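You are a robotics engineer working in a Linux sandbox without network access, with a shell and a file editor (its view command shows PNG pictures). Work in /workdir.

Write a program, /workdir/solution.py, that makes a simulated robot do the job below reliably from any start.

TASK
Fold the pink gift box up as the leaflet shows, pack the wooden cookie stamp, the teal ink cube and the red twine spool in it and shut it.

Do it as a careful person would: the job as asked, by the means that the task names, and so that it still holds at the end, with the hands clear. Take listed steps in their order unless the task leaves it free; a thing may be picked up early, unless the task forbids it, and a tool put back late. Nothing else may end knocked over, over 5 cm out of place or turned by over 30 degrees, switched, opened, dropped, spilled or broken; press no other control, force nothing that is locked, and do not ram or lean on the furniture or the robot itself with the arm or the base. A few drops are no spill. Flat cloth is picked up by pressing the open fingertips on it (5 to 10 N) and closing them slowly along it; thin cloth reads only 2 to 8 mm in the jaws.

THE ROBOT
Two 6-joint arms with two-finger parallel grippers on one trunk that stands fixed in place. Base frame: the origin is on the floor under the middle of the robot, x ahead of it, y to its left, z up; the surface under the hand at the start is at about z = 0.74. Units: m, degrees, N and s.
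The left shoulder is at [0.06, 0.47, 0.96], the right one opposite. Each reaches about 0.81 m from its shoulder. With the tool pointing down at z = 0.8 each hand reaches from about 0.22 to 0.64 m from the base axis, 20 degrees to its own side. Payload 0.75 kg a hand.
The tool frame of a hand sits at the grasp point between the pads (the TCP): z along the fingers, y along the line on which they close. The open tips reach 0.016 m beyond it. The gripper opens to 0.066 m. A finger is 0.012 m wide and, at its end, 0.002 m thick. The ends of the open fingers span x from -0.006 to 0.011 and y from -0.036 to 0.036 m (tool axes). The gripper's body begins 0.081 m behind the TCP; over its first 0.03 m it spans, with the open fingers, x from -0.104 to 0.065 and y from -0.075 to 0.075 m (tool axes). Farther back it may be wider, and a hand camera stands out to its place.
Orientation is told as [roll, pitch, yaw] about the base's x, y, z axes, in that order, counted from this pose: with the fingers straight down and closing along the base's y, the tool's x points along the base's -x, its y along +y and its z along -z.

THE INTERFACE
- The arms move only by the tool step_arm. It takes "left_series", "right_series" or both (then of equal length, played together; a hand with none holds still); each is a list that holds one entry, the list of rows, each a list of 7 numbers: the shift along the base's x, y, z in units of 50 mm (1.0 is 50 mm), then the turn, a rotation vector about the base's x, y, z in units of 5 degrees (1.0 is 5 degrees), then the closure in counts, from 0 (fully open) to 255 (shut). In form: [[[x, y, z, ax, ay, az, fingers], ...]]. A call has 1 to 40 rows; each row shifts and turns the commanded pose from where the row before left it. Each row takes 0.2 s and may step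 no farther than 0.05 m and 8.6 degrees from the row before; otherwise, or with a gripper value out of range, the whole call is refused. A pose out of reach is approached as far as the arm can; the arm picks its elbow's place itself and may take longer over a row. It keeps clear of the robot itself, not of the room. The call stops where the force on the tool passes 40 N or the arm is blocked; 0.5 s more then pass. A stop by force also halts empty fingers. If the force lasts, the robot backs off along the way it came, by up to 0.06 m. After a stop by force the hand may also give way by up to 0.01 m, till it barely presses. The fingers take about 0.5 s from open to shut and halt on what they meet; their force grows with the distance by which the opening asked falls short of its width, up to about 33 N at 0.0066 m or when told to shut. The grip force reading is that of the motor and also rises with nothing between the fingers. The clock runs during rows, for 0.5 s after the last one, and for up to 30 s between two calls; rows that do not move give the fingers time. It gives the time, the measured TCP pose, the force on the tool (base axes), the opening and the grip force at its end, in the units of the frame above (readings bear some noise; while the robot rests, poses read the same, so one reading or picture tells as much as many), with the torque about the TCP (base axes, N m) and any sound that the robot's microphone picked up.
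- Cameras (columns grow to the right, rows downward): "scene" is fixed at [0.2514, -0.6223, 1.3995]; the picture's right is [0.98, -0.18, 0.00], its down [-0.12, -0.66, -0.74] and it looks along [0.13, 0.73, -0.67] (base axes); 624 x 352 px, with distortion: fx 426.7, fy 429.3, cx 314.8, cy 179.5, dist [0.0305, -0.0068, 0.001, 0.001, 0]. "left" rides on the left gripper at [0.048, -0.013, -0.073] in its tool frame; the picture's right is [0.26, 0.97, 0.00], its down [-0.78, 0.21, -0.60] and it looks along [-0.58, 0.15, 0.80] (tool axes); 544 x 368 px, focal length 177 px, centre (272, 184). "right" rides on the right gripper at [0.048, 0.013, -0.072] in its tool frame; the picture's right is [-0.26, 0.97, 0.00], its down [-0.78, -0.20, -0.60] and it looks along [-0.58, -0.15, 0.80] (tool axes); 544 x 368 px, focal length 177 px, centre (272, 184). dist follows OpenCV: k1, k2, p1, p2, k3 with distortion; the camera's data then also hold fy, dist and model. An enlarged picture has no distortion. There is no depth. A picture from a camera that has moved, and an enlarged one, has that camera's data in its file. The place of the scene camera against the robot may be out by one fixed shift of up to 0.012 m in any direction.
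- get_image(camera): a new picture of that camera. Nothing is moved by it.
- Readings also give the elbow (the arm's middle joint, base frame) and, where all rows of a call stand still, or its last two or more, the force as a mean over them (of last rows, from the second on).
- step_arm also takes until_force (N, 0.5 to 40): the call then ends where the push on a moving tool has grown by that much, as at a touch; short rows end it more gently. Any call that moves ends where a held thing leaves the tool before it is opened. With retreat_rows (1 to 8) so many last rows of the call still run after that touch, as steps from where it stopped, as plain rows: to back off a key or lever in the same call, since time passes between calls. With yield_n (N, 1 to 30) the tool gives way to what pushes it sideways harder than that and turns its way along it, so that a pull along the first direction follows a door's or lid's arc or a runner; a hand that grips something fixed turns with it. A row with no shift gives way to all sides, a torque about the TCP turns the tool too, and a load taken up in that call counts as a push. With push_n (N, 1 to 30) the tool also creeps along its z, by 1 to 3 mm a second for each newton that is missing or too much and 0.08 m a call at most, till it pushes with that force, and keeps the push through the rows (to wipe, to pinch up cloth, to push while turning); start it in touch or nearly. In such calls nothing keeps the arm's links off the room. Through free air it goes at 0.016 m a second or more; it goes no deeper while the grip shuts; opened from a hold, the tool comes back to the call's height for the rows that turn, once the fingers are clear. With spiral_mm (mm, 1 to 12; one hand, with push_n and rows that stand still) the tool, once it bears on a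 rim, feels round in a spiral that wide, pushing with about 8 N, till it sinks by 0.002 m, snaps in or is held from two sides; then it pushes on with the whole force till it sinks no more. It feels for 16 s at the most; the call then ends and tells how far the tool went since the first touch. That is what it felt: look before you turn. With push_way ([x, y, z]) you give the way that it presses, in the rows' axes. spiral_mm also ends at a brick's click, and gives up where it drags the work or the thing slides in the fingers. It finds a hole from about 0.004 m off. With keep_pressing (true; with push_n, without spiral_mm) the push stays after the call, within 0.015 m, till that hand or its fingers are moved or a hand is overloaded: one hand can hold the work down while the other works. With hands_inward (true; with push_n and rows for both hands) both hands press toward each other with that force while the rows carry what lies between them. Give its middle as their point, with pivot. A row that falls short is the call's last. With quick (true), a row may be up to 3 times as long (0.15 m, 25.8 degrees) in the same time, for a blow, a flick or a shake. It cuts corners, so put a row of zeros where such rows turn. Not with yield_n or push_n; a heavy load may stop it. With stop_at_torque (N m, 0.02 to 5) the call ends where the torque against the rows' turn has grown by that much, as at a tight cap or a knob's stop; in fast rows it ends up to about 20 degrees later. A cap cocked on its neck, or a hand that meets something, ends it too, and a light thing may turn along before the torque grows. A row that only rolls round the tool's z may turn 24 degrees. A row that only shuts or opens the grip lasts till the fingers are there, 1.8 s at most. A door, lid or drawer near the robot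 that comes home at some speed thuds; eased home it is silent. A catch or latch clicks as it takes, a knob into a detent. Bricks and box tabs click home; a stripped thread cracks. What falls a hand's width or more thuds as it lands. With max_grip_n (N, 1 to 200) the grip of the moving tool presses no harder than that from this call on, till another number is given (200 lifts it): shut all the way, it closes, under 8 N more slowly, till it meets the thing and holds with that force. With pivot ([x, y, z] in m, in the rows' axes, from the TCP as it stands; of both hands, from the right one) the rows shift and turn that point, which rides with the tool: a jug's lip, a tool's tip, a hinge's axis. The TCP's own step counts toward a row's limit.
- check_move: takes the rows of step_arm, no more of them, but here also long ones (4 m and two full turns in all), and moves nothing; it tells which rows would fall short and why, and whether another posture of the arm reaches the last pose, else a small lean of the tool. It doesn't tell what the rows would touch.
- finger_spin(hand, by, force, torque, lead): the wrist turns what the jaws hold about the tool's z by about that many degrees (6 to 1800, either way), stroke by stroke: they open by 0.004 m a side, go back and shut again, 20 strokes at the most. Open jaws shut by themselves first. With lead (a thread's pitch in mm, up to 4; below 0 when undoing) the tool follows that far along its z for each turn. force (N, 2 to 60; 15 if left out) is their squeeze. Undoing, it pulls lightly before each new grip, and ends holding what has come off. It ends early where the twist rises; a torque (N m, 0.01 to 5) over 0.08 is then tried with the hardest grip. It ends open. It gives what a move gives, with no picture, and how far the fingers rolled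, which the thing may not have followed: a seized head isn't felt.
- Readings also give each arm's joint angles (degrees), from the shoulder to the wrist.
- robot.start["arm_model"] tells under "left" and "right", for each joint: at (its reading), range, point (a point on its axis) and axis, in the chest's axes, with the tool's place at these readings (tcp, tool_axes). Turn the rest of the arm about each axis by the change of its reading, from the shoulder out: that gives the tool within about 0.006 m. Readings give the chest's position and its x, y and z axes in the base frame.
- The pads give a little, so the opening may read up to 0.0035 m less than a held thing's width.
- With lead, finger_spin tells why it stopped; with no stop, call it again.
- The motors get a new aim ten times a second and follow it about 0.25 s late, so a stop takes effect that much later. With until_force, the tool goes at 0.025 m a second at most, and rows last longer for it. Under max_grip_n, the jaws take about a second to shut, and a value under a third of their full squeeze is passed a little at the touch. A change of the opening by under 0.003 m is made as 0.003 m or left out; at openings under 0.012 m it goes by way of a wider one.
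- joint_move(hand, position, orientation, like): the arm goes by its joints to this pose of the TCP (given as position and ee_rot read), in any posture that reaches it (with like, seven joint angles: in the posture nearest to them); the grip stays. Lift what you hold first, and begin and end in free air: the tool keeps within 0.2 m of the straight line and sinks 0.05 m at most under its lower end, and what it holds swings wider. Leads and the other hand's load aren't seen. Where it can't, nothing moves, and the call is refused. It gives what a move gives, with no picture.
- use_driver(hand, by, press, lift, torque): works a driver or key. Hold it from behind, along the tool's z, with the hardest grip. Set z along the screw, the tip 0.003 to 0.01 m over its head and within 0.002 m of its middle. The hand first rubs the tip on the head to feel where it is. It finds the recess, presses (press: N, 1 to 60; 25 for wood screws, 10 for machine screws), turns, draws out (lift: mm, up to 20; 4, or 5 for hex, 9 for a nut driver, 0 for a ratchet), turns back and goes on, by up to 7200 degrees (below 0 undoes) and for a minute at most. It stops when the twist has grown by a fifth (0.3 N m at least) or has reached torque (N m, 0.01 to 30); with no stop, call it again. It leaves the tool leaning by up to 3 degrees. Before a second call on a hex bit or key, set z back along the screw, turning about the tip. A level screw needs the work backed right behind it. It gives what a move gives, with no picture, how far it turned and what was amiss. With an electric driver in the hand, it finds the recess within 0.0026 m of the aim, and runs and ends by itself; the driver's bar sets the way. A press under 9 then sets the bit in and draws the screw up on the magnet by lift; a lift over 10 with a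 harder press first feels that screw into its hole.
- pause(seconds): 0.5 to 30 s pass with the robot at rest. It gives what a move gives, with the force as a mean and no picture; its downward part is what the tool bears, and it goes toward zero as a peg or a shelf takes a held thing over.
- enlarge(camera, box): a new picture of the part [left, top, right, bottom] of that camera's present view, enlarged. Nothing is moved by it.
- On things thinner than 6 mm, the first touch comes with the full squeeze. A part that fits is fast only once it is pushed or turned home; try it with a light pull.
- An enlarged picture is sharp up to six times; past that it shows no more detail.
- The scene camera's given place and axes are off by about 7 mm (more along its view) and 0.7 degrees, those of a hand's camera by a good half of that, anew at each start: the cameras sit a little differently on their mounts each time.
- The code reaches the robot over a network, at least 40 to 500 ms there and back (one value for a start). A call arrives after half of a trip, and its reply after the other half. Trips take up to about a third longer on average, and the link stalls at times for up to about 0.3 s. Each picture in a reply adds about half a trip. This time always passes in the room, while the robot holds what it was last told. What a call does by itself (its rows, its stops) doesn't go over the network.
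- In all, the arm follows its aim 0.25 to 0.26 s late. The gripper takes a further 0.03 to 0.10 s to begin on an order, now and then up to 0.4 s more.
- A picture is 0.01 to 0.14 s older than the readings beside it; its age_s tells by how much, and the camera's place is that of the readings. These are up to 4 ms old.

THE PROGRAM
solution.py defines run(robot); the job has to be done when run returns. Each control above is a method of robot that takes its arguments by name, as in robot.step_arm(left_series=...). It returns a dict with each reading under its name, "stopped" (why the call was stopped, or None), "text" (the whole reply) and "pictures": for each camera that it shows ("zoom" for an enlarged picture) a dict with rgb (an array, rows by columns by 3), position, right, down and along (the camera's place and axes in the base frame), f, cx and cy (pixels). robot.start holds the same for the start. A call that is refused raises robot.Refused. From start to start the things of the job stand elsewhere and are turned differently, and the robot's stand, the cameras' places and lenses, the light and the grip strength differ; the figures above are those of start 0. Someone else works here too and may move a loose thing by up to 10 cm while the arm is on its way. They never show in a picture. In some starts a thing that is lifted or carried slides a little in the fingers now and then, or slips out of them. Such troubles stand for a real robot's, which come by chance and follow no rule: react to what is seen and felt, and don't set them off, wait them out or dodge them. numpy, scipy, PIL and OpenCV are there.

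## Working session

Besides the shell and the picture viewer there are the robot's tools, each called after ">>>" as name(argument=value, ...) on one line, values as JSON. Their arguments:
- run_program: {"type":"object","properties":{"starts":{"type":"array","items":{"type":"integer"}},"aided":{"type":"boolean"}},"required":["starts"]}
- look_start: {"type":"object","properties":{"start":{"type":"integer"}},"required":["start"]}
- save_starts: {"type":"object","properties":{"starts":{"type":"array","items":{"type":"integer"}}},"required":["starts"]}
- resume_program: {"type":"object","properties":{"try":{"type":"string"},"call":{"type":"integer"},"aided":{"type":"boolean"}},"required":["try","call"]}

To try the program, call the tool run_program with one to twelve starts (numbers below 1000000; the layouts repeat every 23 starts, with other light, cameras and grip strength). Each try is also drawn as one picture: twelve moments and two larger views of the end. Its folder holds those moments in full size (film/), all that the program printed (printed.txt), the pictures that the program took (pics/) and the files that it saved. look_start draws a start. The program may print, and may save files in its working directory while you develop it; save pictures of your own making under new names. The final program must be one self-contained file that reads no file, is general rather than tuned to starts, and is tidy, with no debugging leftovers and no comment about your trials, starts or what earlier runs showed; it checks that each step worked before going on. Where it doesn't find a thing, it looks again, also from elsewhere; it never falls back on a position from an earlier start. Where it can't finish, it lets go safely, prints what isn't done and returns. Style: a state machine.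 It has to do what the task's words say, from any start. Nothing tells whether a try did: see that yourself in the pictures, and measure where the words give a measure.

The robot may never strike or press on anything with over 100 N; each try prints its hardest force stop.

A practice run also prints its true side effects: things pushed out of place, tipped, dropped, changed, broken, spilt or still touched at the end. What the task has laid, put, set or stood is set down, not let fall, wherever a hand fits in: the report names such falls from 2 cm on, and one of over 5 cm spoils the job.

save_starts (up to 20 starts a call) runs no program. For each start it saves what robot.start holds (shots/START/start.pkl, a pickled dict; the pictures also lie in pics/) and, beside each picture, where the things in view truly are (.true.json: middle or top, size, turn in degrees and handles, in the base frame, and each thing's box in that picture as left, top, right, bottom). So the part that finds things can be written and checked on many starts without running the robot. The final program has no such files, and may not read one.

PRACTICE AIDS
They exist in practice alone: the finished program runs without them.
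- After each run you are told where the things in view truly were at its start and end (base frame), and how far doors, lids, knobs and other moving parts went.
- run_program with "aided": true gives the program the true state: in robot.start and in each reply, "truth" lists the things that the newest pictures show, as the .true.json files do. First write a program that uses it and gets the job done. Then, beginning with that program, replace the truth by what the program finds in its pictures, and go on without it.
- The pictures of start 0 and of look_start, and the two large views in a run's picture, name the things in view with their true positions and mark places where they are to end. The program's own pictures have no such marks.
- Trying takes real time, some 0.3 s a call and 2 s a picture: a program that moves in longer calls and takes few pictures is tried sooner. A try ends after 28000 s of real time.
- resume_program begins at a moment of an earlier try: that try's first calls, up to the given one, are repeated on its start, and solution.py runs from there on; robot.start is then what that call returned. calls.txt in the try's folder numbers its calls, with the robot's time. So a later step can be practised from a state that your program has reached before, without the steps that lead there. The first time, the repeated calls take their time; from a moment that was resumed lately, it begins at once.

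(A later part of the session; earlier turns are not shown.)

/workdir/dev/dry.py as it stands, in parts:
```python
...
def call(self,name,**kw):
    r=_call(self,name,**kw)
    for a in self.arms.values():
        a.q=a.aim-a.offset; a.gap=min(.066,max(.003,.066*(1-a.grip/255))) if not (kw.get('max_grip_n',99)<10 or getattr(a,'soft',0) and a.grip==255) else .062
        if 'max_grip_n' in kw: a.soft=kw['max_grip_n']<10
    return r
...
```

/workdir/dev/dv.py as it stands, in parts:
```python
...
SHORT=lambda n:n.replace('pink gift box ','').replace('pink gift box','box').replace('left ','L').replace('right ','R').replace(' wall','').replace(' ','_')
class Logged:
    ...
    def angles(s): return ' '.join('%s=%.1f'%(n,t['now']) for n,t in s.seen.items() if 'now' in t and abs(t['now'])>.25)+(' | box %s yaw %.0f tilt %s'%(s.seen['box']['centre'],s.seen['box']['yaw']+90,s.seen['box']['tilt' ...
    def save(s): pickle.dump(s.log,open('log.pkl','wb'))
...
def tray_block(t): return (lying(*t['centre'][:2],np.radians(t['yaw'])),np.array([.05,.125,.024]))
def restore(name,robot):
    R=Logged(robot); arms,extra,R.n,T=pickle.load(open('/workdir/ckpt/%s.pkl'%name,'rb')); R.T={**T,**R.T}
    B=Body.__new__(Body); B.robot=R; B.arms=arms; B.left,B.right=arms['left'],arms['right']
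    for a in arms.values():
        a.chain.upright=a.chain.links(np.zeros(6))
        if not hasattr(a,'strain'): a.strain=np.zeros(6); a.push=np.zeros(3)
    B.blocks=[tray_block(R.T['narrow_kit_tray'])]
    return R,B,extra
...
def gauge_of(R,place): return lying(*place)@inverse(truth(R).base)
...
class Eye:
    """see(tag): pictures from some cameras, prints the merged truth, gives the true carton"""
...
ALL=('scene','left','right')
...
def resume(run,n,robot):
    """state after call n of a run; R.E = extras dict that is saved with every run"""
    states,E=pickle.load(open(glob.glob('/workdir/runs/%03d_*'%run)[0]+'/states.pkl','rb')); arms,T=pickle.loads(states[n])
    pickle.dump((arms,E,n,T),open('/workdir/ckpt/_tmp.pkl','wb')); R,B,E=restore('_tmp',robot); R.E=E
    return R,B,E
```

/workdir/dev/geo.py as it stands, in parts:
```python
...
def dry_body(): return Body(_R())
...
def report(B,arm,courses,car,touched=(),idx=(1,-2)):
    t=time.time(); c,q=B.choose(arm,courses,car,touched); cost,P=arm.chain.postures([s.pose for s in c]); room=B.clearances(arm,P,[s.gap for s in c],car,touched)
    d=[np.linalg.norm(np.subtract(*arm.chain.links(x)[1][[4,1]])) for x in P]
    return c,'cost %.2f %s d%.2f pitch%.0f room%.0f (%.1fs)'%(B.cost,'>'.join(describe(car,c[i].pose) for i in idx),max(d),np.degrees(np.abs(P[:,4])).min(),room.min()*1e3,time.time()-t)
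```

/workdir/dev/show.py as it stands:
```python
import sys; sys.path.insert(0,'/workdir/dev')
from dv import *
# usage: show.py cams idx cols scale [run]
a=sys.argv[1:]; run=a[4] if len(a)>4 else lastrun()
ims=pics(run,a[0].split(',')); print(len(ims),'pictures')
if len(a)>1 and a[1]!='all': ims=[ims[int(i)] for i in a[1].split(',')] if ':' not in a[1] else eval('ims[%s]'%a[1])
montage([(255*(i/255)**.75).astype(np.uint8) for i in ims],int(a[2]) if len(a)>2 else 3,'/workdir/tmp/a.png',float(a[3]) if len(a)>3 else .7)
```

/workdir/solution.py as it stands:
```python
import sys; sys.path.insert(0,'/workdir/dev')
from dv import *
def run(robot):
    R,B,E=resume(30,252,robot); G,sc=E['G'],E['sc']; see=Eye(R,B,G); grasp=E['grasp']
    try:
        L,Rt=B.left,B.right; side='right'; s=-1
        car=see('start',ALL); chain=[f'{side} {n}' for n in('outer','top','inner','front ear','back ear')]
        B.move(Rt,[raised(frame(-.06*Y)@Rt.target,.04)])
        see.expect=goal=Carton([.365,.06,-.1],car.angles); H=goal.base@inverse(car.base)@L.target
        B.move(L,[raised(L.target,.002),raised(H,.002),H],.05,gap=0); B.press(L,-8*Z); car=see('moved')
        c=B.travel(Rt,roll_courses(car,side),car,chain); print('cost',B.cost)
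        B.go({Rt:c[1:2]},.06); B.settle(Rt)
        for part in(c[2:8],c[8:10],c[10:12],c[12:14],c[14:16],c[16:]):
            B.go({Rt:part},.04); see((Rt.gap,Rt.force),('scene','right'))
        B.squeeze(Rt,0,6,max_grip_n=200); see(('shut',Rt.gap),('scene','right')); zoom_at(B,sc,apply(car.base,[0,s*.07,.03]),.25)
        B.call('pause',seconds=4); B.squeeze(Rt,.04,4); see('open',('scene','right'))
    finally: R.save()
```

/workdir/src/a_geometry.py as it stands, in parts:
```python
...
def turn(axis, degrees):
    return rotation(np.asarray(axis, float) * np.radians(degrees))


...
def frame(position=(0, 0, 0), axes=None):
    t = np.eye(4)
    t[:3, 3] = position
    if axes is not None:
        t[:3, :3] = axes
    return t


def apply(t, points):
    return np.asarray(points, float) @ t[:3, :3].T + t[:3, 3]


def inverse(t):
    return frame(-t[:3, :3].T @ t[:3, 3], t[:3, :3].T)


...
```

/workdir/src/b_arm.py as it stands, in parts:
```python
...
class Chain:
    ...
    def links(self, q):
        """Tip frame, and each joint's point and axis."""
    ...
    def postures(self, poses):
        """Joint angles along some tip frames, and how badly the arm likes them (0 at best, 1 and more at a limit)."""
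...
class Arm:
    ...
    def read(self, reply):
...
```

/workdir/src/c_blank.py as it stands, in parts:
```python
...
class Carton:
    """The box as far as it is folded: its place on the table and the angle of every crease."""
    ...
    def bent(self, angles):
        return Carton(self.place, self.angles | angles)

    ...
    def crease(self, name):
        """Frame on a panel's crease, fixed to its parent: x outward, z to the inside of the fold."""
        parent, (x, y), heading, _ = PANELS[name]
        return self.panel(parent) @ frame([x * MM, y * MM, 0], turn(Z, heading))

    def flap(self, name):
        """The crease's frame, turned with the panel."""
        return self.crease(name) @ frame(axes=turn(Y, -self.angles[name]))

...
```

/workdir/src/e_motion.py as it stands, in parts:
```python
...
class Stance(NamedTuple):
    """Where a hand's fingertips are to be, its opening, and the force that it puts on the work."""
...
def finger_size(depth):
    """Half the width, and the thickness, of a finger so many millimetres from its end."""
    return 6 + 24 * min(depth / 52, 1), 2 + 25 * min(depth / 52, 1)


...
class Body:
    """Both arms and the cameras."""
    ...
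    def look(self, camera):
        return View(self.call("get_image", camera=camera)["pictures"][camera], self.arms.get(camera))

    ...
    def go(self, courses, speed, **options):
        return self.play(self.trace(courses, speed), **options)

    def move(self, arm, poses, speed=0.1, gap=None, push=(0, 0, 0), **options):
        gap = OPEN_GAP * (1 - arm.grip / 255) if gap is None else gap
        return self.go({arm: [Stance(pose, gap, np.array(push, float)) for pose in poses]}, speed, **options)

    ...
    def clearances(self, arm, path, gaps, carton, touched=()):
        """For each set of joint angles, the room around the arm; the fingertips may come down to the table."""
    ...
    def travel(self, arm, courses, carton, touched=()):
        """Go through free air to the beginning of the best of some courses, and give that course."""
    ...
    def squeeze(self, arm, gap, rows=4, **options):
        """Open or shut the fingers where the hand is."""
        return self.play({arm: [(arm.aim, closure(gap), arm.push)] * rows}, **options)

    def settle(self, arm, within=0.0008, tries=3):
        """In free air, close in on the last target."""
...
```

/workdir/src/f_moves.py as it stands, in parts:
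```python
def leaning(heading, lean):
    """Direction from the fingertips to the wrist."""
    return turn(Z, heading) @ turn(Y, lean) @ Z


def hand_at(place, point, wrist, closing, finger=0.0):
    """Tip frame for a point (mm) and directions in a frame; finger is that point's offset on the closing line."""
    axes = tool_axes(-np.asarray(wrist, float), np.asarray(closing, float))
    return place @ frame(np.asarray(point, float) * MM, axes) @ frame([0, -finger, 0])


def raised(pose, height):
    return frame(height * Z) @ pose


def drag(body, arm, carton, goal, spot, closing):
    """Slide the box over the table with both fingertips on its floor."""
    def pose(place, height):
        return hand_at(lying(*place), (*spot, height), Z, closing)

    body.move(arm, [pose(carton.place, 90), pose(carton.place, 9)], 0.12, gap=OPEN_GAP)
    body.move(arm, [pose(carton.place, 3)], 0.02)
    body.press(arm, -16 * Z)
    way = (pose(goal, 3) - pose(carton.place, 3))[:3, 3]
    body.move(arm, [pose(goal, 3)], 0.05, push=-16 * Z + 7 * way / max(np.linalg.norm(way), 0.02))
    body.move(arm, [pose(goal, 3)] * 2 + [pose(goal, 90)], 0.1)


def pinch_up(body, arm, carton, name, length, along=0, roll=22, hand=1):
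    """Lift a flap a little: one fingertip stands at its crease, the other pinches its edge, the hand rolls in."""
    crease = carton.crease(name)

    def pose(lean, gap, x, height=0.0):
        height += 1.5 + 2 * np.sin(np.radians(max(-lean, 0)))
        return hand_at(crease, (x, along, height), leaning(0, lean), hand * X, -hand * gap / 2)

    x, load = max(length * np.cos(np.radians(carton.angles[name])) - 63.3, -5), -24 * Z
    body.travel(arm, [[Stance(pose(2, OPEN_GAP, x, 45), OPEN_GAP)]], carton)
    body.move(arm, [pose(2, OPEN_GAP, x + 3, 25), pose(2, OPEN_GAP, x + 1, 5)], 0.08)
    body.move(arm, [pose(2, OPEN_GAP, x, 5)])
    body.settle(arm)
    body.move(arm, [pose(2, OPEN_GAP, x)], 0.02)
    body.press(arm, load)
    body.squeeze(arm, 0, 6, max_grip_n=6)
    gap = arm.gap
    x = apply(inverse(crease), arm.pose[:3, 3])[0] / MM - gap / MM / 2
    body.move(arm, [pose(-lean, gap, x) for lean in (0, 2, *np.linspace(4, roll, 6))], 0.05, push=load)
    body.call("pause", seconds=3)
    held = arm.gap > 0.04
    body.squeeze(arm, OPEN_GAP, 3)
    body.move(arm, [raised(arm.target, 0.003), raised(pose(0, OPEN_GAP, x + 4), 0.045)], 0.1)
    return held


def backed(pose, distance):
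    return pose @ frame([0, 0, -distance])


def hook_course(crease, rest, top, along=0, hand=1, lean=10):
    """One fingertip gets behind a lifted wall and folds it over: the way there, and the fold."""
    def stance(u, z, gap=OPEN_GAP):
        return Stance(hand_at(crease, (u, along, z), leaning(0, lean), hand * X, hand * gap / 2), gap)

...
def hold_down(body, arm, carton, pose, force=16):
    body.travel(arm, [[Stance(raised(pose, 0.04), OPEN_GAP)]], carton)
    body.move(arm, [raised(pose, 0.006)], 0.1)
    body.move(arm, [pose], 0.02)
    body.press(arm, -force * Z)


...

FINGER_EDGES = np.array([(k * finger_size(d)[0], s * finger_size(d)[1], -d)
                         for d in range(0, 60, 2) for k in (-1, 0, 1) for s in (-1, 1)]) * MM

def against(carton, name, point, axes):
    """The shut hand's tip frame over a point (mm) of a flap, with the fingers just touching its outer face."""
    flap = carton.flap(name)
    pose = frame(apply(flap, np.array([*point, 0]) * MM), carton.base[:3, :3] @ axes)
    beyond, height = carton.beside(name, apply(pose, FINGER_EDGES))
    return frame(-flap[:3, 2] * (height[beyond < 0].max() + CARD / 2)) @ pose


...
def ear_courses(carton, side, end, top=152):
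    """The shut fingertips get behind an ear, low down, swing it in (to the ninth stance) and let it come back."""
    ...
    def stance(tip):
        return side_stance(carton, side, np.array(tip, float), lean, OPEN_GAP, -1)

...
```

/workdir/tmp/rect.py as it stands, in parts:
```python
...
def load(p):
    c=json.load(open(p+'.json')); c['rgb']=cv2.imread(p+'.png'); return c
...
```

>>> resume_program(try="030_start16", call=252, aided=true)

```text
start 16: the program ran to its end; ended at 450 s after 38 calls; force stops 0; side effects: gift box front is still touched; gift box right inner is still touched; picture: runs/031_start16/film.png
truly, at the start (base frame, m): pink gift box middle [0.382, 0.183, 0.741], turned -91.0 degrees; wooden cookie stamp middle [0.462, -0.18, 0.753], turned 105.0 degrees; pink gift box inside top [0.386, 0.183, 0.743], turned -91.0 degrees; teal ink cube middle [0.389, -0.199, 0.753], turned 105.0 degrees; red twine spool middle [0.317, -0.219, 0.753], turned 105.0 degrees; pink gift box front wall middle [0.292, 0.184, 0.741], turned to 0.0 degrees (shut 90.0, open 0.0); narrow kit tray middle [0.389, -0.199, 0.745], turned 105.0 degrees; pink gift box right front ear middle [0.292, 0.068, 0.741], turned to -0.0 degrees (shut 90.0, open 0.0); pink gift box right outer wall middle [0.381, 0.058, 0.741], turned to -0.0 degrees (shut 90.0, open 0.0); pink gift box right wall top middle [0.38, 0.023, 0.741], turned to 0.0 degrees (shut 90.0, open 0.0); pink gift box back wall middle [0.473, 0.182, 0.741], turned to -0.0 degrees (shut 90.0, open 0.0); pink gift box left front ear middle [0.294, 0.3, 0.741], turned to -0.0 degrees (shut 90.0, open 0.0); pink gift box right inner wall middle [0.38, -0.011, 0.741], turned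 to 0.0 degrees (shut 90.0, open 0.0); pink gift box right back ear middle [0.47, 0.066, 0.741], turned to 0.0 degrees (shut 90.0, open 0.0); pink gift box left outer wall middle [0.383, 0.308, 0.741], turned to -0.0 degrees (shut 90.0, open 0.0); pink gift box left wall top middle [0.384, 0.343, 0.741], turned to 0.0 degrees (shut 90.0, open 0.0)
truly, at the end (base frame, m): pink gift box middle [0.363, 0.061, 0.741], turned -97.0 degrees; wooden cookie stamp middle [0.462, -0.18, 0.753], turned 105.0 degrees; pink gift box inside top [0.367, 0.061, 0.743], turned -97.0 degrees; teal ink cube middle [0.389, -0.199, 0.753], turned 105.0 degrees; red twine spool middle [0.317, -0.219, 0.753], turned 105.0 degrees; pink gift box right inner wall middle [0.355, -0.009, 0.787], turned to 106.4 degrees (shut 90.0, open 0.0); pink gift box right wall top middle [0.353, -0.031, 0.808], turned to 32.9 degrees (shut 90.0, open 0.0); pink gift box right outer wall middle [0.352, -0.032, 0.773], turned to 89.1 degrees (shut 90.0, open 0.0); pink gift box front wall middle [0.304, 0.068, 0.773], turned to 88.7 degrees (shut 90.0, open 0.0); pink gift box left front ear middle [0.341, 0.16, 0.772], turned to 77.6 degrees (shut 90.0, open 0.0); pink gift box right back ear middle [0.394, -0.033, 0.777], turned to 89.2 degrees (shut 90.0, open 0.0); pink gift box left outer wall middle [0.378, 0.185, 0.742], turned to 0.6 degrees (shut 90.0, open 0.0); pink gift box left back ear middle [0.416, 0.149, 0.777], turned to 81.7 degrees (shut 90.0, open 0.0); pink gift box back wall middle [0.43, 0.053, 0.772], turned to 74.9 degrees (shut 90.0, open 0.0); pink gift box right lid wing middle [0.44, -0.054, 0.859], turned to 0.8 degrees (shut 90.0, open 0.0); pink gift box left wall top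 middle [0.382, 0.22, 0.742], turned to 0.9 degrees (shut 90.0, open 0.0)
truly, parts that move: pink gift box front wall turns from 90 (shut) to 0 (open) degrees: 0 at the start, 0 to 89.8 on the way, 88.7 at the end; pink gift box right front ear turns from 90 (shut) to 0 (open) degrees: -0 at the start, -0 to 90.1 on the way, 90.1 at the end; pink gift box right outer wall turns from 90 (shut) to 0 (open) degrees: -0 at the start, -0 to 90.4 on the way, 89.1 at the end; pink gift box right wall top turns from 90 (shut) to 0 (open) degrees: 0 at the start, -0.1 to 61 on the way, 32.9 at the end; pink gift box back wall turns from 90 (shut) to 0 (open) degrees: -0 at the start, -0 to 74.9 on the way, 74.9 at the end; pink gift box left front ear turns from 90 (shut) to 0 (open) degrees: -0 at the start, -0 to 77.6 on the way, 77.6 at the end; pink gift box right inner wall turns from 90 (shut) to 0 (open) degrees: 0 at the start, 0 to 111.8 on the way, 106.4 at the end; pink gift box right back ear turns from 90 (shut) to 0 (open) degrees: 0 at the start, 0 to 100.4 on the way, 89.2 at the end
[255] start F=89 B=71 Lfe=78 Lbe=82 Lw=14 Rfe=86 Rbe=78 Ro=50 Rt=23 |367 108 0.8 
[259] moved  |363 59 -7.0 
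cost 0.01833204208082633
[267] (0.0658, array([ -3.9, -10.1,   3.5])) Rfe=90 Rbe=100 Ro=90 Rt=61 Ri=13 |362 59 -7.1 
[270] (0.048, array([-4.3, -9.6,  6.5])) Rbe=98 Rt=52 Ri=48 |362 59 -7.1 
[273] (0.041, array([ -5.2, -11.6,   8.4])) Rbe=94 Rt=40 Ri=80 |362 59 -7.0 
[276] (0.0325, array([ -6.4, -13.2,  13.3])) Rbe=92 Rt=29 Ri=101 |363 60 -6.9 
[279] (0.0293, array([-4.2, -7.8, 14.3])) Rbe=89 Rt=26 Ri=109 |363 60 -6.9 
[282] (0.0288, array([-4. , -7.7, 13.9]))  |363 60 -6.9 
[285] ('shut', 0.0288) B=73 |363 60 -6.9 
[290] open B=75 Rt=33 Ri=106 |363 60 -6.9
```

```bash
cd /workdir
cat runs/019_start16/solution.py runs/020_start16/solution.py; cat runs/020_start16/printed.txt
```

```text
import sys; sys.path.insert(0,'/workdir/dev')
from dv import *
def run(robot):
    R,B,E=restore('cal16',robot); place,sc=E['place'],E['sc']
    try:
        L,Rt=B.left,B.right; B.look('scene'); G=gauge_of(R,place); car=truth(R,G)
        drag(B,L,car,[.32,.21,np.radians(12)],(0,125),-X); B.look('scene'); print('dragged',brief(R)); car=truth(R,G); print(car.place)
        pinch_up(B,L,car.crease('left wing'),54.5,along=-11,top=40); B.look('left'); print('pinched',brief(R)); B.look('scene'); car=truth(R,G)
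        hold=lambda z:hand_at(car.base,(-35,-65,z),leaning(-120,38),leaning(150,90))
        B.move(Rt,[hold(90),hold(10)],.12,gap=0); B.move(Rt,[hold(3.7)],.02); B.press(Rt,-12*Z)
        wing=lambda c,b=20,r=36:hand_at(c.flap('left wing'),(r,-12,0),[np.cos(np.radians(b)),-np.sin(np.radians(b)),0],Z)
        c=car.bent({'left wing':45}); H=car.crease('left wing')
        ent=lambda x,z:hand_at(H,(x,-12,z),leaning(-20,45),leaning(160,45),finger=-.015)
        B.move(L,[ent(80,50),ent(64,3)],.1,gap=.03); B.move(L,[ent(44,2)],.05); print('under',brief(R))
        B.move(L,[blend(L.target,wing(c,18),k/5) for k in range(1,6)],.05,gap=0,max_grip_n=25); B.call('pause',seconds=1); print('gripped',L.gap,brief(R))
        checkpoint('e5',R,B,G=G,sc=sc,car=car)
        for th,la,ph in((15,0,43),(30,0,40),(60,0,25),(90,0,10),(100,-10,10),(115,-25,10),(130,-40,10),(142,-52,10)):
            c2=car.bent({'back':th,'lid':la,'left wing':ph})
            st=B.move(L,[wing(car.bent({k:c.angles[k]+s*(c2.angles[k]-c.angles[k]) for k in c.angles}),18) for s in(.33,.67,1)],.06); c=c2; B.look('scene'); print(th,la,brief(R),L.force)
            if st: break
        B.call('pause',seconds=6); zoom_at(B,sc,apply(car.base,[0,0,.08]),.5)
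        B.move(L,[wing(car.bent({'back':th,'lid':la,'left wing':10}),18) for th,la in((125,-45),(105,-35),(88,-28))],.06)
        B.move(L,[L.target]*4,gap=.06); B.move(L,[L.target@frame([0,0,-.06])]); B.look('scene'); print('released',brief(R))
        checkpoint('e6',R,B,G=G,sc=sc,car=car)
    finally: R.save()
import sys; sys.path.insert(0,'/workdir/dev')
from dv import *
def run(robot):
    R,B,E=restore('e5',robot); G,sc,car=E['G'],E['sc'],E['car']
    try:
        L,Rt=B.left,B.right
        wing=lambda c,b=18,r=36:hand_at(c.flap('left wing'),(r,-12,0),[np.cos(np.radians(b)),-np.sin(np.radians(b)),0],Z)
        P1=car.place; P2=np.array([.385,.21,0])
        def go(a,b,push=(0,0,0),n=6):
            S=[np.array(a,float)+s*(np.array(b,float)-a) for s in np.arange(1,n+1)/n]
            B.move(L,[wing(Carton(P1+s*(P2-P1),{'back':th,'left wing':ph})) for th,ph,s in S],.06,push=push); B.look('scene'); print(b,brief(R),L.force)
        B.move(L,[L.target]*3,gap=0,max_grip_n=200)
        go((0,45,0),(45,30,0)); go((45,30,0),(90,10,0)); go((90,10,0),(108,3,0),-3*Z)
        B.move(Rt,[Rt.target,Rt.target@frame([0,0,-.1]),frame([.33,-.25,.95],DOWN)],.15); B.look('scene'); print('holder off',brief(R))
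        go((108,3,0),(118,0,0),-3*Z); go((118,0,0),(128,0,1),-3*Z); go((128,0,1),(145,0,1),-2*Z)
        zoom_at(B,sc,apply(car.base,[0,0,.08]),.6); B.call('pause',seconds=6); print(brief(R))
        go((145,0,1),(110,0,1),-2*Z); go((110,0,1),(90,0,1))
        B.move(L,[L.target]*4,gap=.06); B.move(L,[L.target@frame([0,0,-.06])]); B.look('scene'); print('released',brief(R))
        checkpoint('e6',R,B,G=G,sc=sc,car=car)
    finally: R.save()
(45, 30, 0) Llid_wing=30 front=2 lid=10 back=32 |324 208 11.6 tilt2 [ 7.2  0.6 -5.8]
(90, 10, 0) Llid_wing=10 back=82 lid=8 |324 208 11.7 [3.5 1.1 3.1]
(108, 3, 0) Llid_wing=4 back=99 |324 208 11.7 [ 1.4  5.4 10.2]
holder off Llid_wing=4 lid=8 back=100 |324 207 11.4
(118, 0, 0) Llid_wing=2 lid=5 back=113 |321 206 9.6 [ 3.6 -2.1  3.3]
(128, 0, 1) Llid_wing=7 lid=7 back=121 |362 210 -7.8 [-5.4 -0.2  7. ]
(145, 0, 1) Llid_wing=7 Lback_ear=-2 lid=9 back=137 |364 206 -7.4 [3.  1.5 7.1]
Llid_wing=7 Lback_ear=-4 lid=8 back=138 |365 206 -7.3
(110, 0, 1) Llid_wing=14 lid=4 back=106 |357 219 -15.1 tilt1 [-3.3 -0.4 -0.2]
(90, 0, 1) Llid_wing=14 lid=3 Louter=2 Lwall_top=2 back=88 |366 220 -12.5 tilt6 [-6.7  0.1  3.2]
released Llid_wing=14 back=78 |363 217 -14.0
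CKPT e6 020_start16 92
```

```bash
cd /workdir; cat > dev/at.py <<'E'
"""at.py run side calls...: force and tracking error after some calls."""
import sys; sys.path.insert(0,'/workdir/dev')
from dv import *
a=sys.argv[1:]; d=glob.glob('/workdir/runs/%03d_*'%int(a[0]))[0]; S,E=pickle.load(open(d+'/states.pkl','rb')); log=pickle.load(open(d+'/log.pkl','rb')); n0=min(S)-1
for n in map(int,a[2:]):
    arms,T=pickle.loads(S[n]); A=arms[a[1]]; r=log[n-n0][2]
    print(n,log[n-n0][0],'err',(A.pose-A.target)[:3,3]*1e3,'F',A.force,'T',r.get(a[1]+'_wrist_torque'),'gap %.1f'%(A.gap*1e3),' '.join('%s=%.1f'%(SHORT(t['name']),t['now']) for t in r.get('truth',[]) if abs(t.get('now',0))>1.5))
E
python3 dev/at.py 29 left 152 155 165 168; python3 dev/at.py 29 right 195 198 208 211; grep -h "back=\|front=" runs/025*/printed.txt | head -12; grep -l "" runs/01[3-5]*/printed.txt | xargs grep -h "13[0-9]" | head
```

```text
152 step_arm err [-1.81  0.58 -0.78] F [-0.6  1.2 -4.2] T [-0.01, 0.07, -0.06] gap 0.0 Lback_ear=140.7 back=75.3 Rfront_ear=-11.2 front=80.2 Llid_wing=13.6
155 pause err [-0.27  0.    0.35] F [-0.6  1.7 -4.6] T [-0.03, 0.05, -0.04] gap 0.0 Lback_ear=141.6 back=74.5 Rfront_ear=-11.2 front=80.2
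165 step_arm err [ 1.53 -0.17  0.63] F [-4.3  0.2  3.1] T [0.07, -0.03, 0.16] gap 0.3 Lfront_ear=135.3 Lback_ear=81.9 front=77.5 Rfront_ear=-11.2 back=74.0
168 pause err [ 1.73 -0.07  0.95] F [-4.7 -0.4  2.4] T [0.08, -0.05, 0.19] gap 0.3 Lfront_ear=134.5 Lback_ear=81.9 front=77.4 Rfront_ear=-11.2 back=74.0
195 step_arm err [ 0.02 -0.34  2.91] F [-6.6 -7.7  3.9] T [-0.08, 0.12, 0.11] gap 0.0 Rback_ear=133.4 front=88.5 Lfront_ear=77.6 back=74.7 Rfront_ear=-11.2 Lback_ear=81.8
198 pause err [0.47 0.76 3.3 ] F [-3.9 -8.1  3.6] T [-0.03, 0.07, 0.08] gap 0.0 Rback_ear=134.7 front=88.5 Lfront_ear=77.6 back=74.3 Rfront_ear=-11.2 Lback_ear=81.8
208 step_arm err [2.68 0.41 2.34] F [-5.4 -6.6  4.5] T [-0.05, -0.08, -0.06] gap 0.0 Rfront_ear=134.4 front=88.5 Lfront_ear=77.6 Rback_ear=77.5 back=71.2 Lback_ear=81.8
211 pause err [3.71 1.41 3.17] F [-5.  -6.   3.3] T [-0.02, -0.08, -0.11] gap 0.0 Rfront_ear=134.3 front=88.5 Lfront_ear=77.6 Rback_ear=77.5 back=71.2 Lback_ear=81.8
start Llid_wing=14 back=78 |363 217 -14.0
('pinch', True) front=8 back=78 Llid_wing=14 |364 216 -13.9
('pinch', True) front=13 back=77 Llid_wing=14 |365 215 -13.8
(array([-5.6,  0.7, -7.9]), array([-6.87,  0.93, -3.79])) Router=2 front=31 back=77 |365 216 -13.9 tilt2
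(array([-9.8,  6.6,  2.6]), array([-5.77,  1.78, -2.58])) front=73 back=77 |369 216 -14.8
(array([-8.9,  4.6,  7.4]), array([-5.08, -0.  , -0.81])) front=136 Rfront_ear=-27 back=77 |371 215 -15.6
front=137 Rfront_ear=-25 back=77 Lfront_ear=-4 |375 214 -16.9
released Rfront_ear=-11 front=80 back=77 |375 214 -16.9
free front=80 back=76 Llid_wing=14 Rfront_ear=-11 |372 211 -16.8
('pinch', False) Rfront_ear=-11 front=80 back=71 |344 235 -4.5
('pinch', True) Rfront_ear=-11 front=80 back=70 |346 236 -5.3
('pinch', True) Linner=7 Llid_wing=16 front=80 back=61 |347 236 -5.4
130 Linner=120.9 Louter=0.4 Lwall_top=7.3 front=0.4 | box [0.392, 0.181, 0.742] yaw -1 tilt 0
145 Linner=136.9 Lwall_top=7.6 front=0.3 | box [0.394, 0.18, 0.742] yaw -1 tilt 0
Linner=130.7 Lwall_top=8.6 | box [0.387, 0.18, 0.742] yaw -1 tilt 0
150 Linner=79.8 Lwall_top=3.0 Louter=0.6 | box [0.394, 0.135, 0.742] yaw 2 tilt 0 [ 5.6 -4.5 -4.2]
160 Linner=75.2 Lwall_top=2.0 | box [0.395, 0.132, 0.742] yaw 2 tilt 0 [ 6.5 -3.6 -4.8]
70:-0.25,-0.10(65) 100:-0.40,-0.20(91) 125:-0.47,-0.14(116) 135:-0.51,-0.12(126) 125:0.51,0.10(118) 100:0.27,0.06(96) 70:0.16,0.03(70) 60:0.19,0.09(60)
70:-0.16,-0.04 100:-0.33,-0.11 125:-0.41,-0.11 135:-0.43,-0.15 125:0.45,0.08 100:0.35,0.09 70:0.18,0.05 60:0.25,0.11
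```

```bash
cd /workdir; cat > solution.py <<'E'
import sys; sys.path.insert(0,'/workdir/dev')
from dv import *
def run(robot):
    R,B,E=resume(29,208,robot); G,sc=E['G'],E['sc']; see=Eye(R,B,G); grasp=E['grasp']
    try:
        L,Rt=B.left,B.right; n='right front ear'
        car=see('start',ALL); top=Rt.target
        for k in range(1,6):
            a=car.bent({n:car.angles[n]+7*k}); T=top.copy(); T[:3,3]=apply(a.flap(n)@inverse(car.flap(n)),top[:3,3])
            B.move(Rt,[T],.02); see((7*k,Rt.force,(Rt.pose-Rt.target)[:3,3]*1e3,apply(inverse(car.flap(n)),Rt.pose[:3,3])*1e3),('scene','right'))
        B.call('pause',seconds=4); B.move(Rt,[top,frame(-.05*Y+.02*X)@top],.03); see('back',ALL)
    finally: R.save()
E
python3 dev/dry.py | tail -6
```

```text
dry ok 0.0s rows 24
```

>>> resume_program(try="029_start16", call=208, aided=true)

```text
start 16: the program ran to its end; ended at 382 s after 23 calls; force stops 0; side effects: gift box front is still touched; picture: runs/032_start16/film.png
truly, at the start (base frame, m): pink gift box middle [0.382, 0.183, 0.741], turned -91.0 degrees; wooden cookie stamp middle [0.462, -0.18, 0.753], turned 105.0 degrees; pink gift box inside top [0.386, 0.183, 0.743], turned -91.0 degrees; teal ink cube middle [0.389, -0.199, 0.753], turned 105.0 degrees; red twine spool middle [0.317, -0.219, 0.753], turned 105.0 degrees; pink gift box front wall middle [0.292, 0.184, 0.741], turned to 0.0 degrees (shut 90.0, open 0.0); narrow kit tray middle [0.389, -0.199, 0.745], turned 105.0 degrees; pink gift box right front ear middle [0.292, 0.068, 0.741], turned to -0.0 degrees (shut 90.0, open 0.0); pink gift box right outer wall middle [0.381, 0.058, 0.741], turned to -0.0 degrees (shut 90.0, open 0.0); pink gift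 box right wall top middle [0.38, 0.023, 0.741], turned to 0.0 degrees (shut 90.0, open 0.0); pink gift box back wall middle [0.473, 0.182, 0.741], turned to -0.0 degrees (shut 90.0, open 0.0); pink gift box left front ear middle [0.294, 0.3, 0.741], turned to -0.0 degrees (shut 90.0, open 0.0); pink gift box right inner wall middle [0.38, -0.011, 0.741], turned to 0.0 degrees (shut 90.0, open 0.0); pink gift box right back ear middle [0.47, 0.066, 0.741], turned to 0.0 degrees (shut 90.0, open 0.0); pink gift box left outer wall middle [0.383, 0.308, 0.741], turned to -0.0 degrees (shut 90.0, open 0.0); pink gift box left wall top middle [0.384, 0.343, 0.741], turned to 0.0 degrees (shut 90.0, open 0.0)
truly, at the end (base frame, m): pink gift box middle [0.365, 0.108, 0.741], turned -90.0 degrees; wooden cookie stamp middle [0.462, -0.18, 0.753], turned 105.0 degrees; pink gift box inside top [0.369, 0.108, 0.743], turned -90.0 degrees; teal ink cube middle [0.389, -0.199, 0.753], turned 105.0 degrees; pink gift box right outer wall middle [0.365, -0.017, 0.742], turned to 0.0 degrees (shut 90.0, open 0.0); pink gift box right back ear middle [0.413, 0.005, 0.778], turned to 61.9 degrees (shut 90.0, open 0.0); pink gift box right wall top middle [0.365, -0.052, 0.742], turned to -0.1 degrees (shut 90.0, open 0.0); pink gift box right front ear middle [0.332, 0.019, 0.772], turned to 92.3 degrees (shut 90.0, open 0.0); pink gift box front wall middle [0.305, 0.108, 0.773], turned to 88.7 degrees (shut 90.0, open 0.0); pink gift box left front ear middle [0.331, 0.203, 0.772], turned to 77.6 degrees (shut 90.0, open 0.0); pink gift box right inner wall middle [0.365, -0.086, 0.742], turned to 0.1 degrees (shut 90.0, open 0.0); pink gift box left outer wall middle [0.365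, 0.233, 0.742], turned to 0.6 degrees (shut 90.0, open 0.0); pink gift box left back ear middle [0.41, 0.201, 0.779], turned to 81.8 degrees (shut 90.0, open 0.0); pink gift box right lid wing middle [0.465, 0.002, 0.855], turned to 0.8 degrees (shut 90.0, open 0.0); pink gift box back wall middle [0.435, 0.108, 0.771], turned to 69.6 degrees (shut 90.0, open 0.0); pink gift box left inner wall middle [0.366, 0.302, 0.744], turned to 1.0 degrees (shut 90.0, open 0.0)
truly, parts that move: pink gift box front wall turns from 90 (shut) to 0 (open) degrees: 0 at the start, 0 to 89 on the way, 88.7 at the end; pink gift box right front ear turns from 90 (shut) to 0 (open) degrees: -0 at the start, -11.2 to 155 on the way, 92.3 at the end; pink gift box right outer wall turns from 90 (shut) to 0 (open) degrees: -0 at the start, -0 to -0 on the way, 0 at the end; pink gift box right wall top turns from 90 (shut) to 0 (open) degrees: 0 at the start, -0.4 to 0.2 on the way, -0.1 at the end; pink gift box back wall turns from 90 (shut) to 0 (open) degrees: -0 at the start, -0 to 76.4 on the way, 69.6 at the end; pink gift box left front ear turns from 90 (shut) to 0 (open) degrees: -0 at the start, -0 to 77.6 on the way, 77.6 at the end; pink gift box right inner wall turns from 90 (shut) to 0 (open) degrees: 0 at the start, 0 to 0.4 on the way, 0.1 at the end; pink gift box right back ear turns from 90 (shut) to 0 (open) degrees: 0 at the start, -1.2 to 134.7 on the way, 61.9 at the end
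[211] start F=88 B=71 Lfe=78 Lbe=82 Rfe=134 Rbe=78 |367 108 1.2 
[214] (7, array([-4.2, -8.3,  4.1]), array([4.91, 0.02, 2.66]), array([52.5 , 14.74, -1.38])) Rfe=139 |367 108 1.2 
[217] (14, array([-3.8, -7.5,  3. ]), array([4.72, 0.2 , 2.27]), array([51.86, 15.13,  4.84])) Rfe=146 |367 108 1.2 
[220] (21, array([ 3.2,  3.3, -1.7]), array([ 4.9 , -0.05,  1.78]), array([50.45, 15.62, 10.38])) Rfe=153 |367 108 1.2 
[223] (28, array([ 8. ,  5.7, -4.5]), array([ 9.6 , -2.05,  1.76]), array([50.25, 15.76, 11.25]))  |366 108 0.9 
[226] (35, array([ 9. ,  6.7, -5.8]), array([13.04, -4.24, -0.08]), array([48.34, 17.69, 12.64])) Rfe=154 |365 107 0.3 
[231] back B=70 Rfe=92 Rbe=62 |365 106 -0.2
```

```bash
cd /workdir; python3 dev/show.py zoom,right 0,2,3,4,7,8 2 1 runs/031_start16
```

```text
10 pictures
```

View /workdir/tmp/a.png

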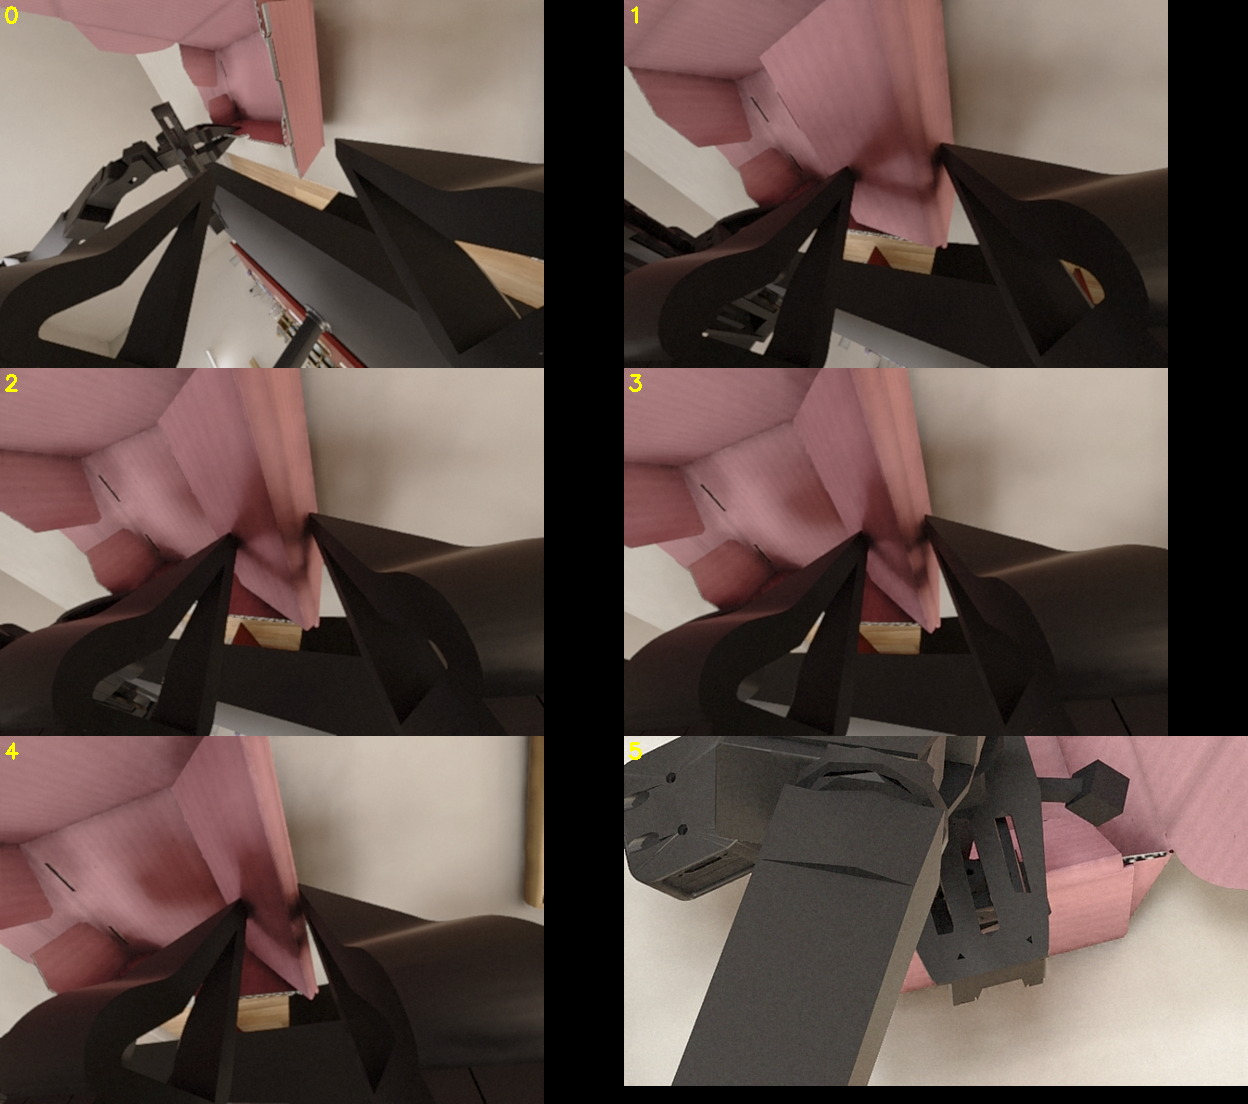

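```bash
cd /workdir
python3 - <<'E'
p='src/f_moves.py'; s=open(p).read()
i=s.index('FINGER_EDGES ='); j=s.index('def against')
s=s[:i]+'''FINGER_EDGES = np.array([(*(finger_size(depth) * turn(Z, angle)[:2, 0]), -depth)
                         for depth in range(0, 60, 2) for angle in range(0, 360, 30)]) * MM


'''+s[j:]
s+='''

def wing_pose(carton, skew=18):
    """The left hand on the lid's left wing."""
    return hand_at(carton.flap("left wing"), (36, -12, 0), turn(Z, -skew) @ X, Z)


def wing_entry(carton):
    """The left hand's lower finger slips under the lifted wing, and the hand closes on it."""
    def under(x, z):
        return Stance(hand_at(carton.crease("left wing"), (x, -12, z), leaning(-20, 45), leaning(160, 45), -0.015), 0.03)

    return [under(80, 50), under(64, 3), under(44, 2), Stance(wing_pose(carton.bent({"left wing": 45})), 0)]


def back_wall_states(carton, goal, top):
    """The box while its back wall is swung up by the wing and it slides on to the goal."""
    keys = [(0, 0, 45, 0), (45, 0, 30, 0), (70, 0, 19, 0.3), (105, 0, 6, 1), (135, -3, -3, 1), (top, -5, -14, 1)]
    for angle in np.linspace(0, top, 23):
        lid, wing, share = (np.interp(angle, *np.array(keys).T[[0, k]]) for k in (1, 2, 3))
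        yield Carton(carton.place + share * (goal - carton.place), {"back": angle, "lid": lid, "left wing": wing})


def flap_pose(carton):
    """The right hand's fingertips on the flat right side."""
    return hand_at(carton.base, (0, -172, 3), leaning(-110, 30), -X)
'''
open(p,'w').write(s)
E
cat > tmp/g9.py <<'E'
import sys; sys.path.insert(0,'/workdir/dev')
from geo import *
B=dry_body(); D=np.array([1,1,np.pi/180])
for W,F in [((.30,.22,0),(.385,.22,0)),((.30,.22,10),(.385,.22,-10)),((.30,.18,0),(.385,.18,0)),((.30,.24,0),(.385,.24,-10)),((.30,.14,0),(.385,.14,0)),((.30,.22,10),(.385,.22,10)),((.30,.22,-15),(.385,.22,-20))]:
    car=Carton(W*D); S=list(back_wall_states(car,F*D,162)); P=[s.pose for s in wing_entry(car)]+[wing_pose(s) for s in S]
    cost,q=B.left.chain.postures(P); room=[B.clearances(B.left,[x],[0],s,['left wing'])[0] for x,s in zip(q[4:],S)]
    d=[np.linalg.norm(np.subtract(*B.left.chain.links(x)[1][[4,1]])) for x in q]
    print(W,F,'cost %.2f'%cost,'d %.2f %.2f'%(min(d),max(d)),np.int32(np.degrees(q.min(0))),np.int32(np.degrees(q.max(0))),'room',np.int32(np.array(room)[::2]*1e3),'R %.2f'%B.right.chain.postures([flap_pose(s) for s in S])[0])
E
python3 tmp/g9.py
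```

```text
(0.3, 0.22, 0) (0.385, 0.22, 0) cost 0.01 d 0.25 0.50 [-16  22  80  40  62 -69] [  0  49 142  84  78 151] room [34 38 38 38 38 38 38 38 38 38 38 18] R 0.02
(0.3, 0.22, 10) (0.385, 0.22, -10) cost 0.01 d 0.30 0.45 [-15  18  94  44  57 -59] [ -5  43 131  81  82 148] room [34 38 38 38 38 38 38 38 38 38 38 18] R 0.00
(0.3, 0.18, 0) (0.385, 0.18, 0) cost 0.02 d 0.24 0.50 [ -7  22  80  43  58 -71] [  4  50 143  94  76 154] room [34 38 38 38 38 38 38 38 38 38 38 18] R 0.10
(0.3, 0.24, 0) (0.385, 0.24, -10) cost 0.01 d 0.31 0.50 [-19  24  80  39  64 -58] [ -2  50 129  73  83 150] room [34 38 38 38 38 38 38 38 38 38 38 18] R 0.00
(0.3, 0.14, 0) (0.385, 0.14, 0) cost 0.02 d 0.24 0.50 [  1  22  78  45  55 -71] [  8  50 144 105  74 157] room [34 38 38 38 38 38 38 38 38 38 38 18] R 0.18
(0.3, 0.22, 10) (0.385, 0.22, 10) cost 0.42 d 0.20 0.45 [-15  17  94  44  57 -82] [ -5  43 152 100  74 148] room [34 38 38 38 38 38 38 38 38 38 38 18] R 0.09
(0.3, 0.22, -15) (0.385, 0.22, -20) cost 0.49 d 0.36 0.56 [-13  32  56  36  71 -51] [  7  61 118  68  92 155] room [34 38 38 38 38 38 38 38 38 38 38 18] R 0.01
```

```bash
cd /workdir; python3 - <<'E'
p='src/f_moves.py'; s=open(p).read()
i=s.index('def drag('); j=s.index('def pinch_up')
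s=s[:i]+s[j:]
s+='''

def bearing(states, force=18):
    """The right hand's stances while it presses on the flat right side and takes the box through these states."""
    poses = [flap_pose(state) for state in states]
    ways = [(b - a)[:3, 3] for a, b in zip(poses[:1] + poses, poses)]
    return [Stance(pose, OPEN_GAP, -force * Z + 0.45 * force * way / max(np.linalg.norm(way), 0.002))
            for pose, way in zip(poses, ways)]


def slide(body, carton, goal):
    """The right hand, which bears on the flat right side, slides the box to a place."""
    shares = [0, 0.04, 1, 1]
    body.go({body.right: bearing([Carton(carton.place + k * (goal - carton.place)) for k in shares])}, 0.05)


def swing_back_wall(body, carton, goal, top):
    """The left hand swings the back wall up by the lid's wing, far past upright, and lets it come back."""
    left, right = body.left, body.right
    course = body.travel(left, [wing_entry(carton)], carton, ["left wing"])
    body.go({left: course[1:2]}, 0.08)
    body.go({left: course[2:]}, 0.04, max_grip_n=30)
    body.squeeze(left, 0, 5)
    if left.gap < 0.0012:
        return False
    states = list(back_wall_states(carton, goal, top))
    swing = [Stance(wing_pose(state), 0, -3 * Z * (state.angles["back"] > 120)) for state in states]
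    body.go({left: swing, right: bearing(states)}, 0.06)
    body.call("pause", seconds=5)
    body.go({left: [stance._replace(push=0 * Z) for stance, state in zip(swing[::-1], states[::-1])
                    if state.angles["back"] > 94]}, 0.06)
    body.move(left, [left.target] * 3, gap=0.025)
    body.move(left, [backed(left.target, 0.05)], 0.06)
    return True


def push_ear(body, arm, carton, side, end, top=156):
    course = body.travel(arm, ear_courses(carton, side, end, top), carton, [f"{side} {end} ear"])
    body.go({arm: course[1:2]}, 0.08)
    body.settle(arm)
    body.go({arm: course[2:9]}, 0.04)
    body.call("pause", seconds=4)
    body.go({arm: course[9:]}, 0.04)


def hook_front_wall(body, carton, top):
    left = body.left
    approach, fold = hook_course(carton.crease("front"), carton.angles["front"], top, -5, -1, 6)
    body.travel(left, [approach], carton, ["front"])
    body.go({left: approach[1:]}, 0.08)
    body.go({left: fold}, 0.04)
    body.call("pause", seconds=5)
    body.go({left: fold[6:-1][::-1]}, 0.06)
    body.move(left, [raised(left.target, 0.06)])
'''
open(p,'w').write(s)
p='dev/dv.py'; s=open(p).read()
s=s.replace("    B.blocks=[tray_block(R.T['narrow_kit_tray'])]","    B.blocks=[tray_block(R.T['narrow_kit_tray'])] if 'narrow_kit_tray' in R.T else []")
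open(p,'w').write(s)
E
cat > solution.py <<'E'
import sys; sys.path.insert(0,'/workdir/dev')
from dv import *
def run(robot):
    R,B,E=restore('cal16',robot); R.E=E; B.look('scene'); E['G']=G=gauge_of(R,E['place']); see=Eye(R,B,G); D=np.array([1,1,np.pi/180])
    try:
        L,Rt=B.left,B.right
        car=see('start'); hold_down(B,Rt,car,flap_pose(car),18)
        W,F=(.30,.21,5)*D,(.385,.21,-5)*D
        slide(B,car,W); see.expect=Carton(W); car=see('slid')
        print(pinch_up(B,L,car,'left wing',54.5,-11,40,1)); see.expect=Carton(W,{'left wing':18}); car=see('pinched',('scene','left'))
        print(swing_back_wall(B,car,F,162)); see.expect=Carton(F,{'back':90}); car=see('back',ALL)
        for k in range(2):
            print(pinch_up(B,L,car,'front',62.7,-15,22,-1)); see.expect=car.bent({'front':12}); car=see('pinch',('scene','left'))
        hook_front_wall(B,car,160); see.expect=car.bent({'front':88}); car=see('front',ALL)
        for end in('back','front'): push_ear(B,L,car,'left',end); car=see('ear',ALL)
    finally: R.save()
E
sed -i 's/^        a.q=a.aim-a.offset; a.gap=.*/        a.q=a.aim-a.offset; a.gap=min(.066,max(.003,.066*(1-a.grip\/255))) if not (kw.get("max_grip_n",99)<10 or getattr(a,"soft",0) and a.grip==255 and "max_grip_n" not in kw) else .062/' dev/dry.py
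cat >> src/e_motion.py <<'E'
E
python3 - <<'E'
p='/workdir/dev/dv.py'; s=open(p).read()
s+='''
_choose=Body.choose
def _loud_choose(self,arm,courses,carton,touched=()):
    r=_choose(self,arm,courses,carton,touched)
    if self.cost>.6 and isinstance(self.robot,Logged): print('  cost %.1f'%self.cost,arm.side,list(touched),(r[0][0].pose[:3,3]*1e3).round())
    return r
Body.choose=_loud_choose
'''
open(p,'w').write(s)
E
python3 dev/dry.py | tail -12
```

```text
True
True
True
True
dry ok 2.4s rows 555
```

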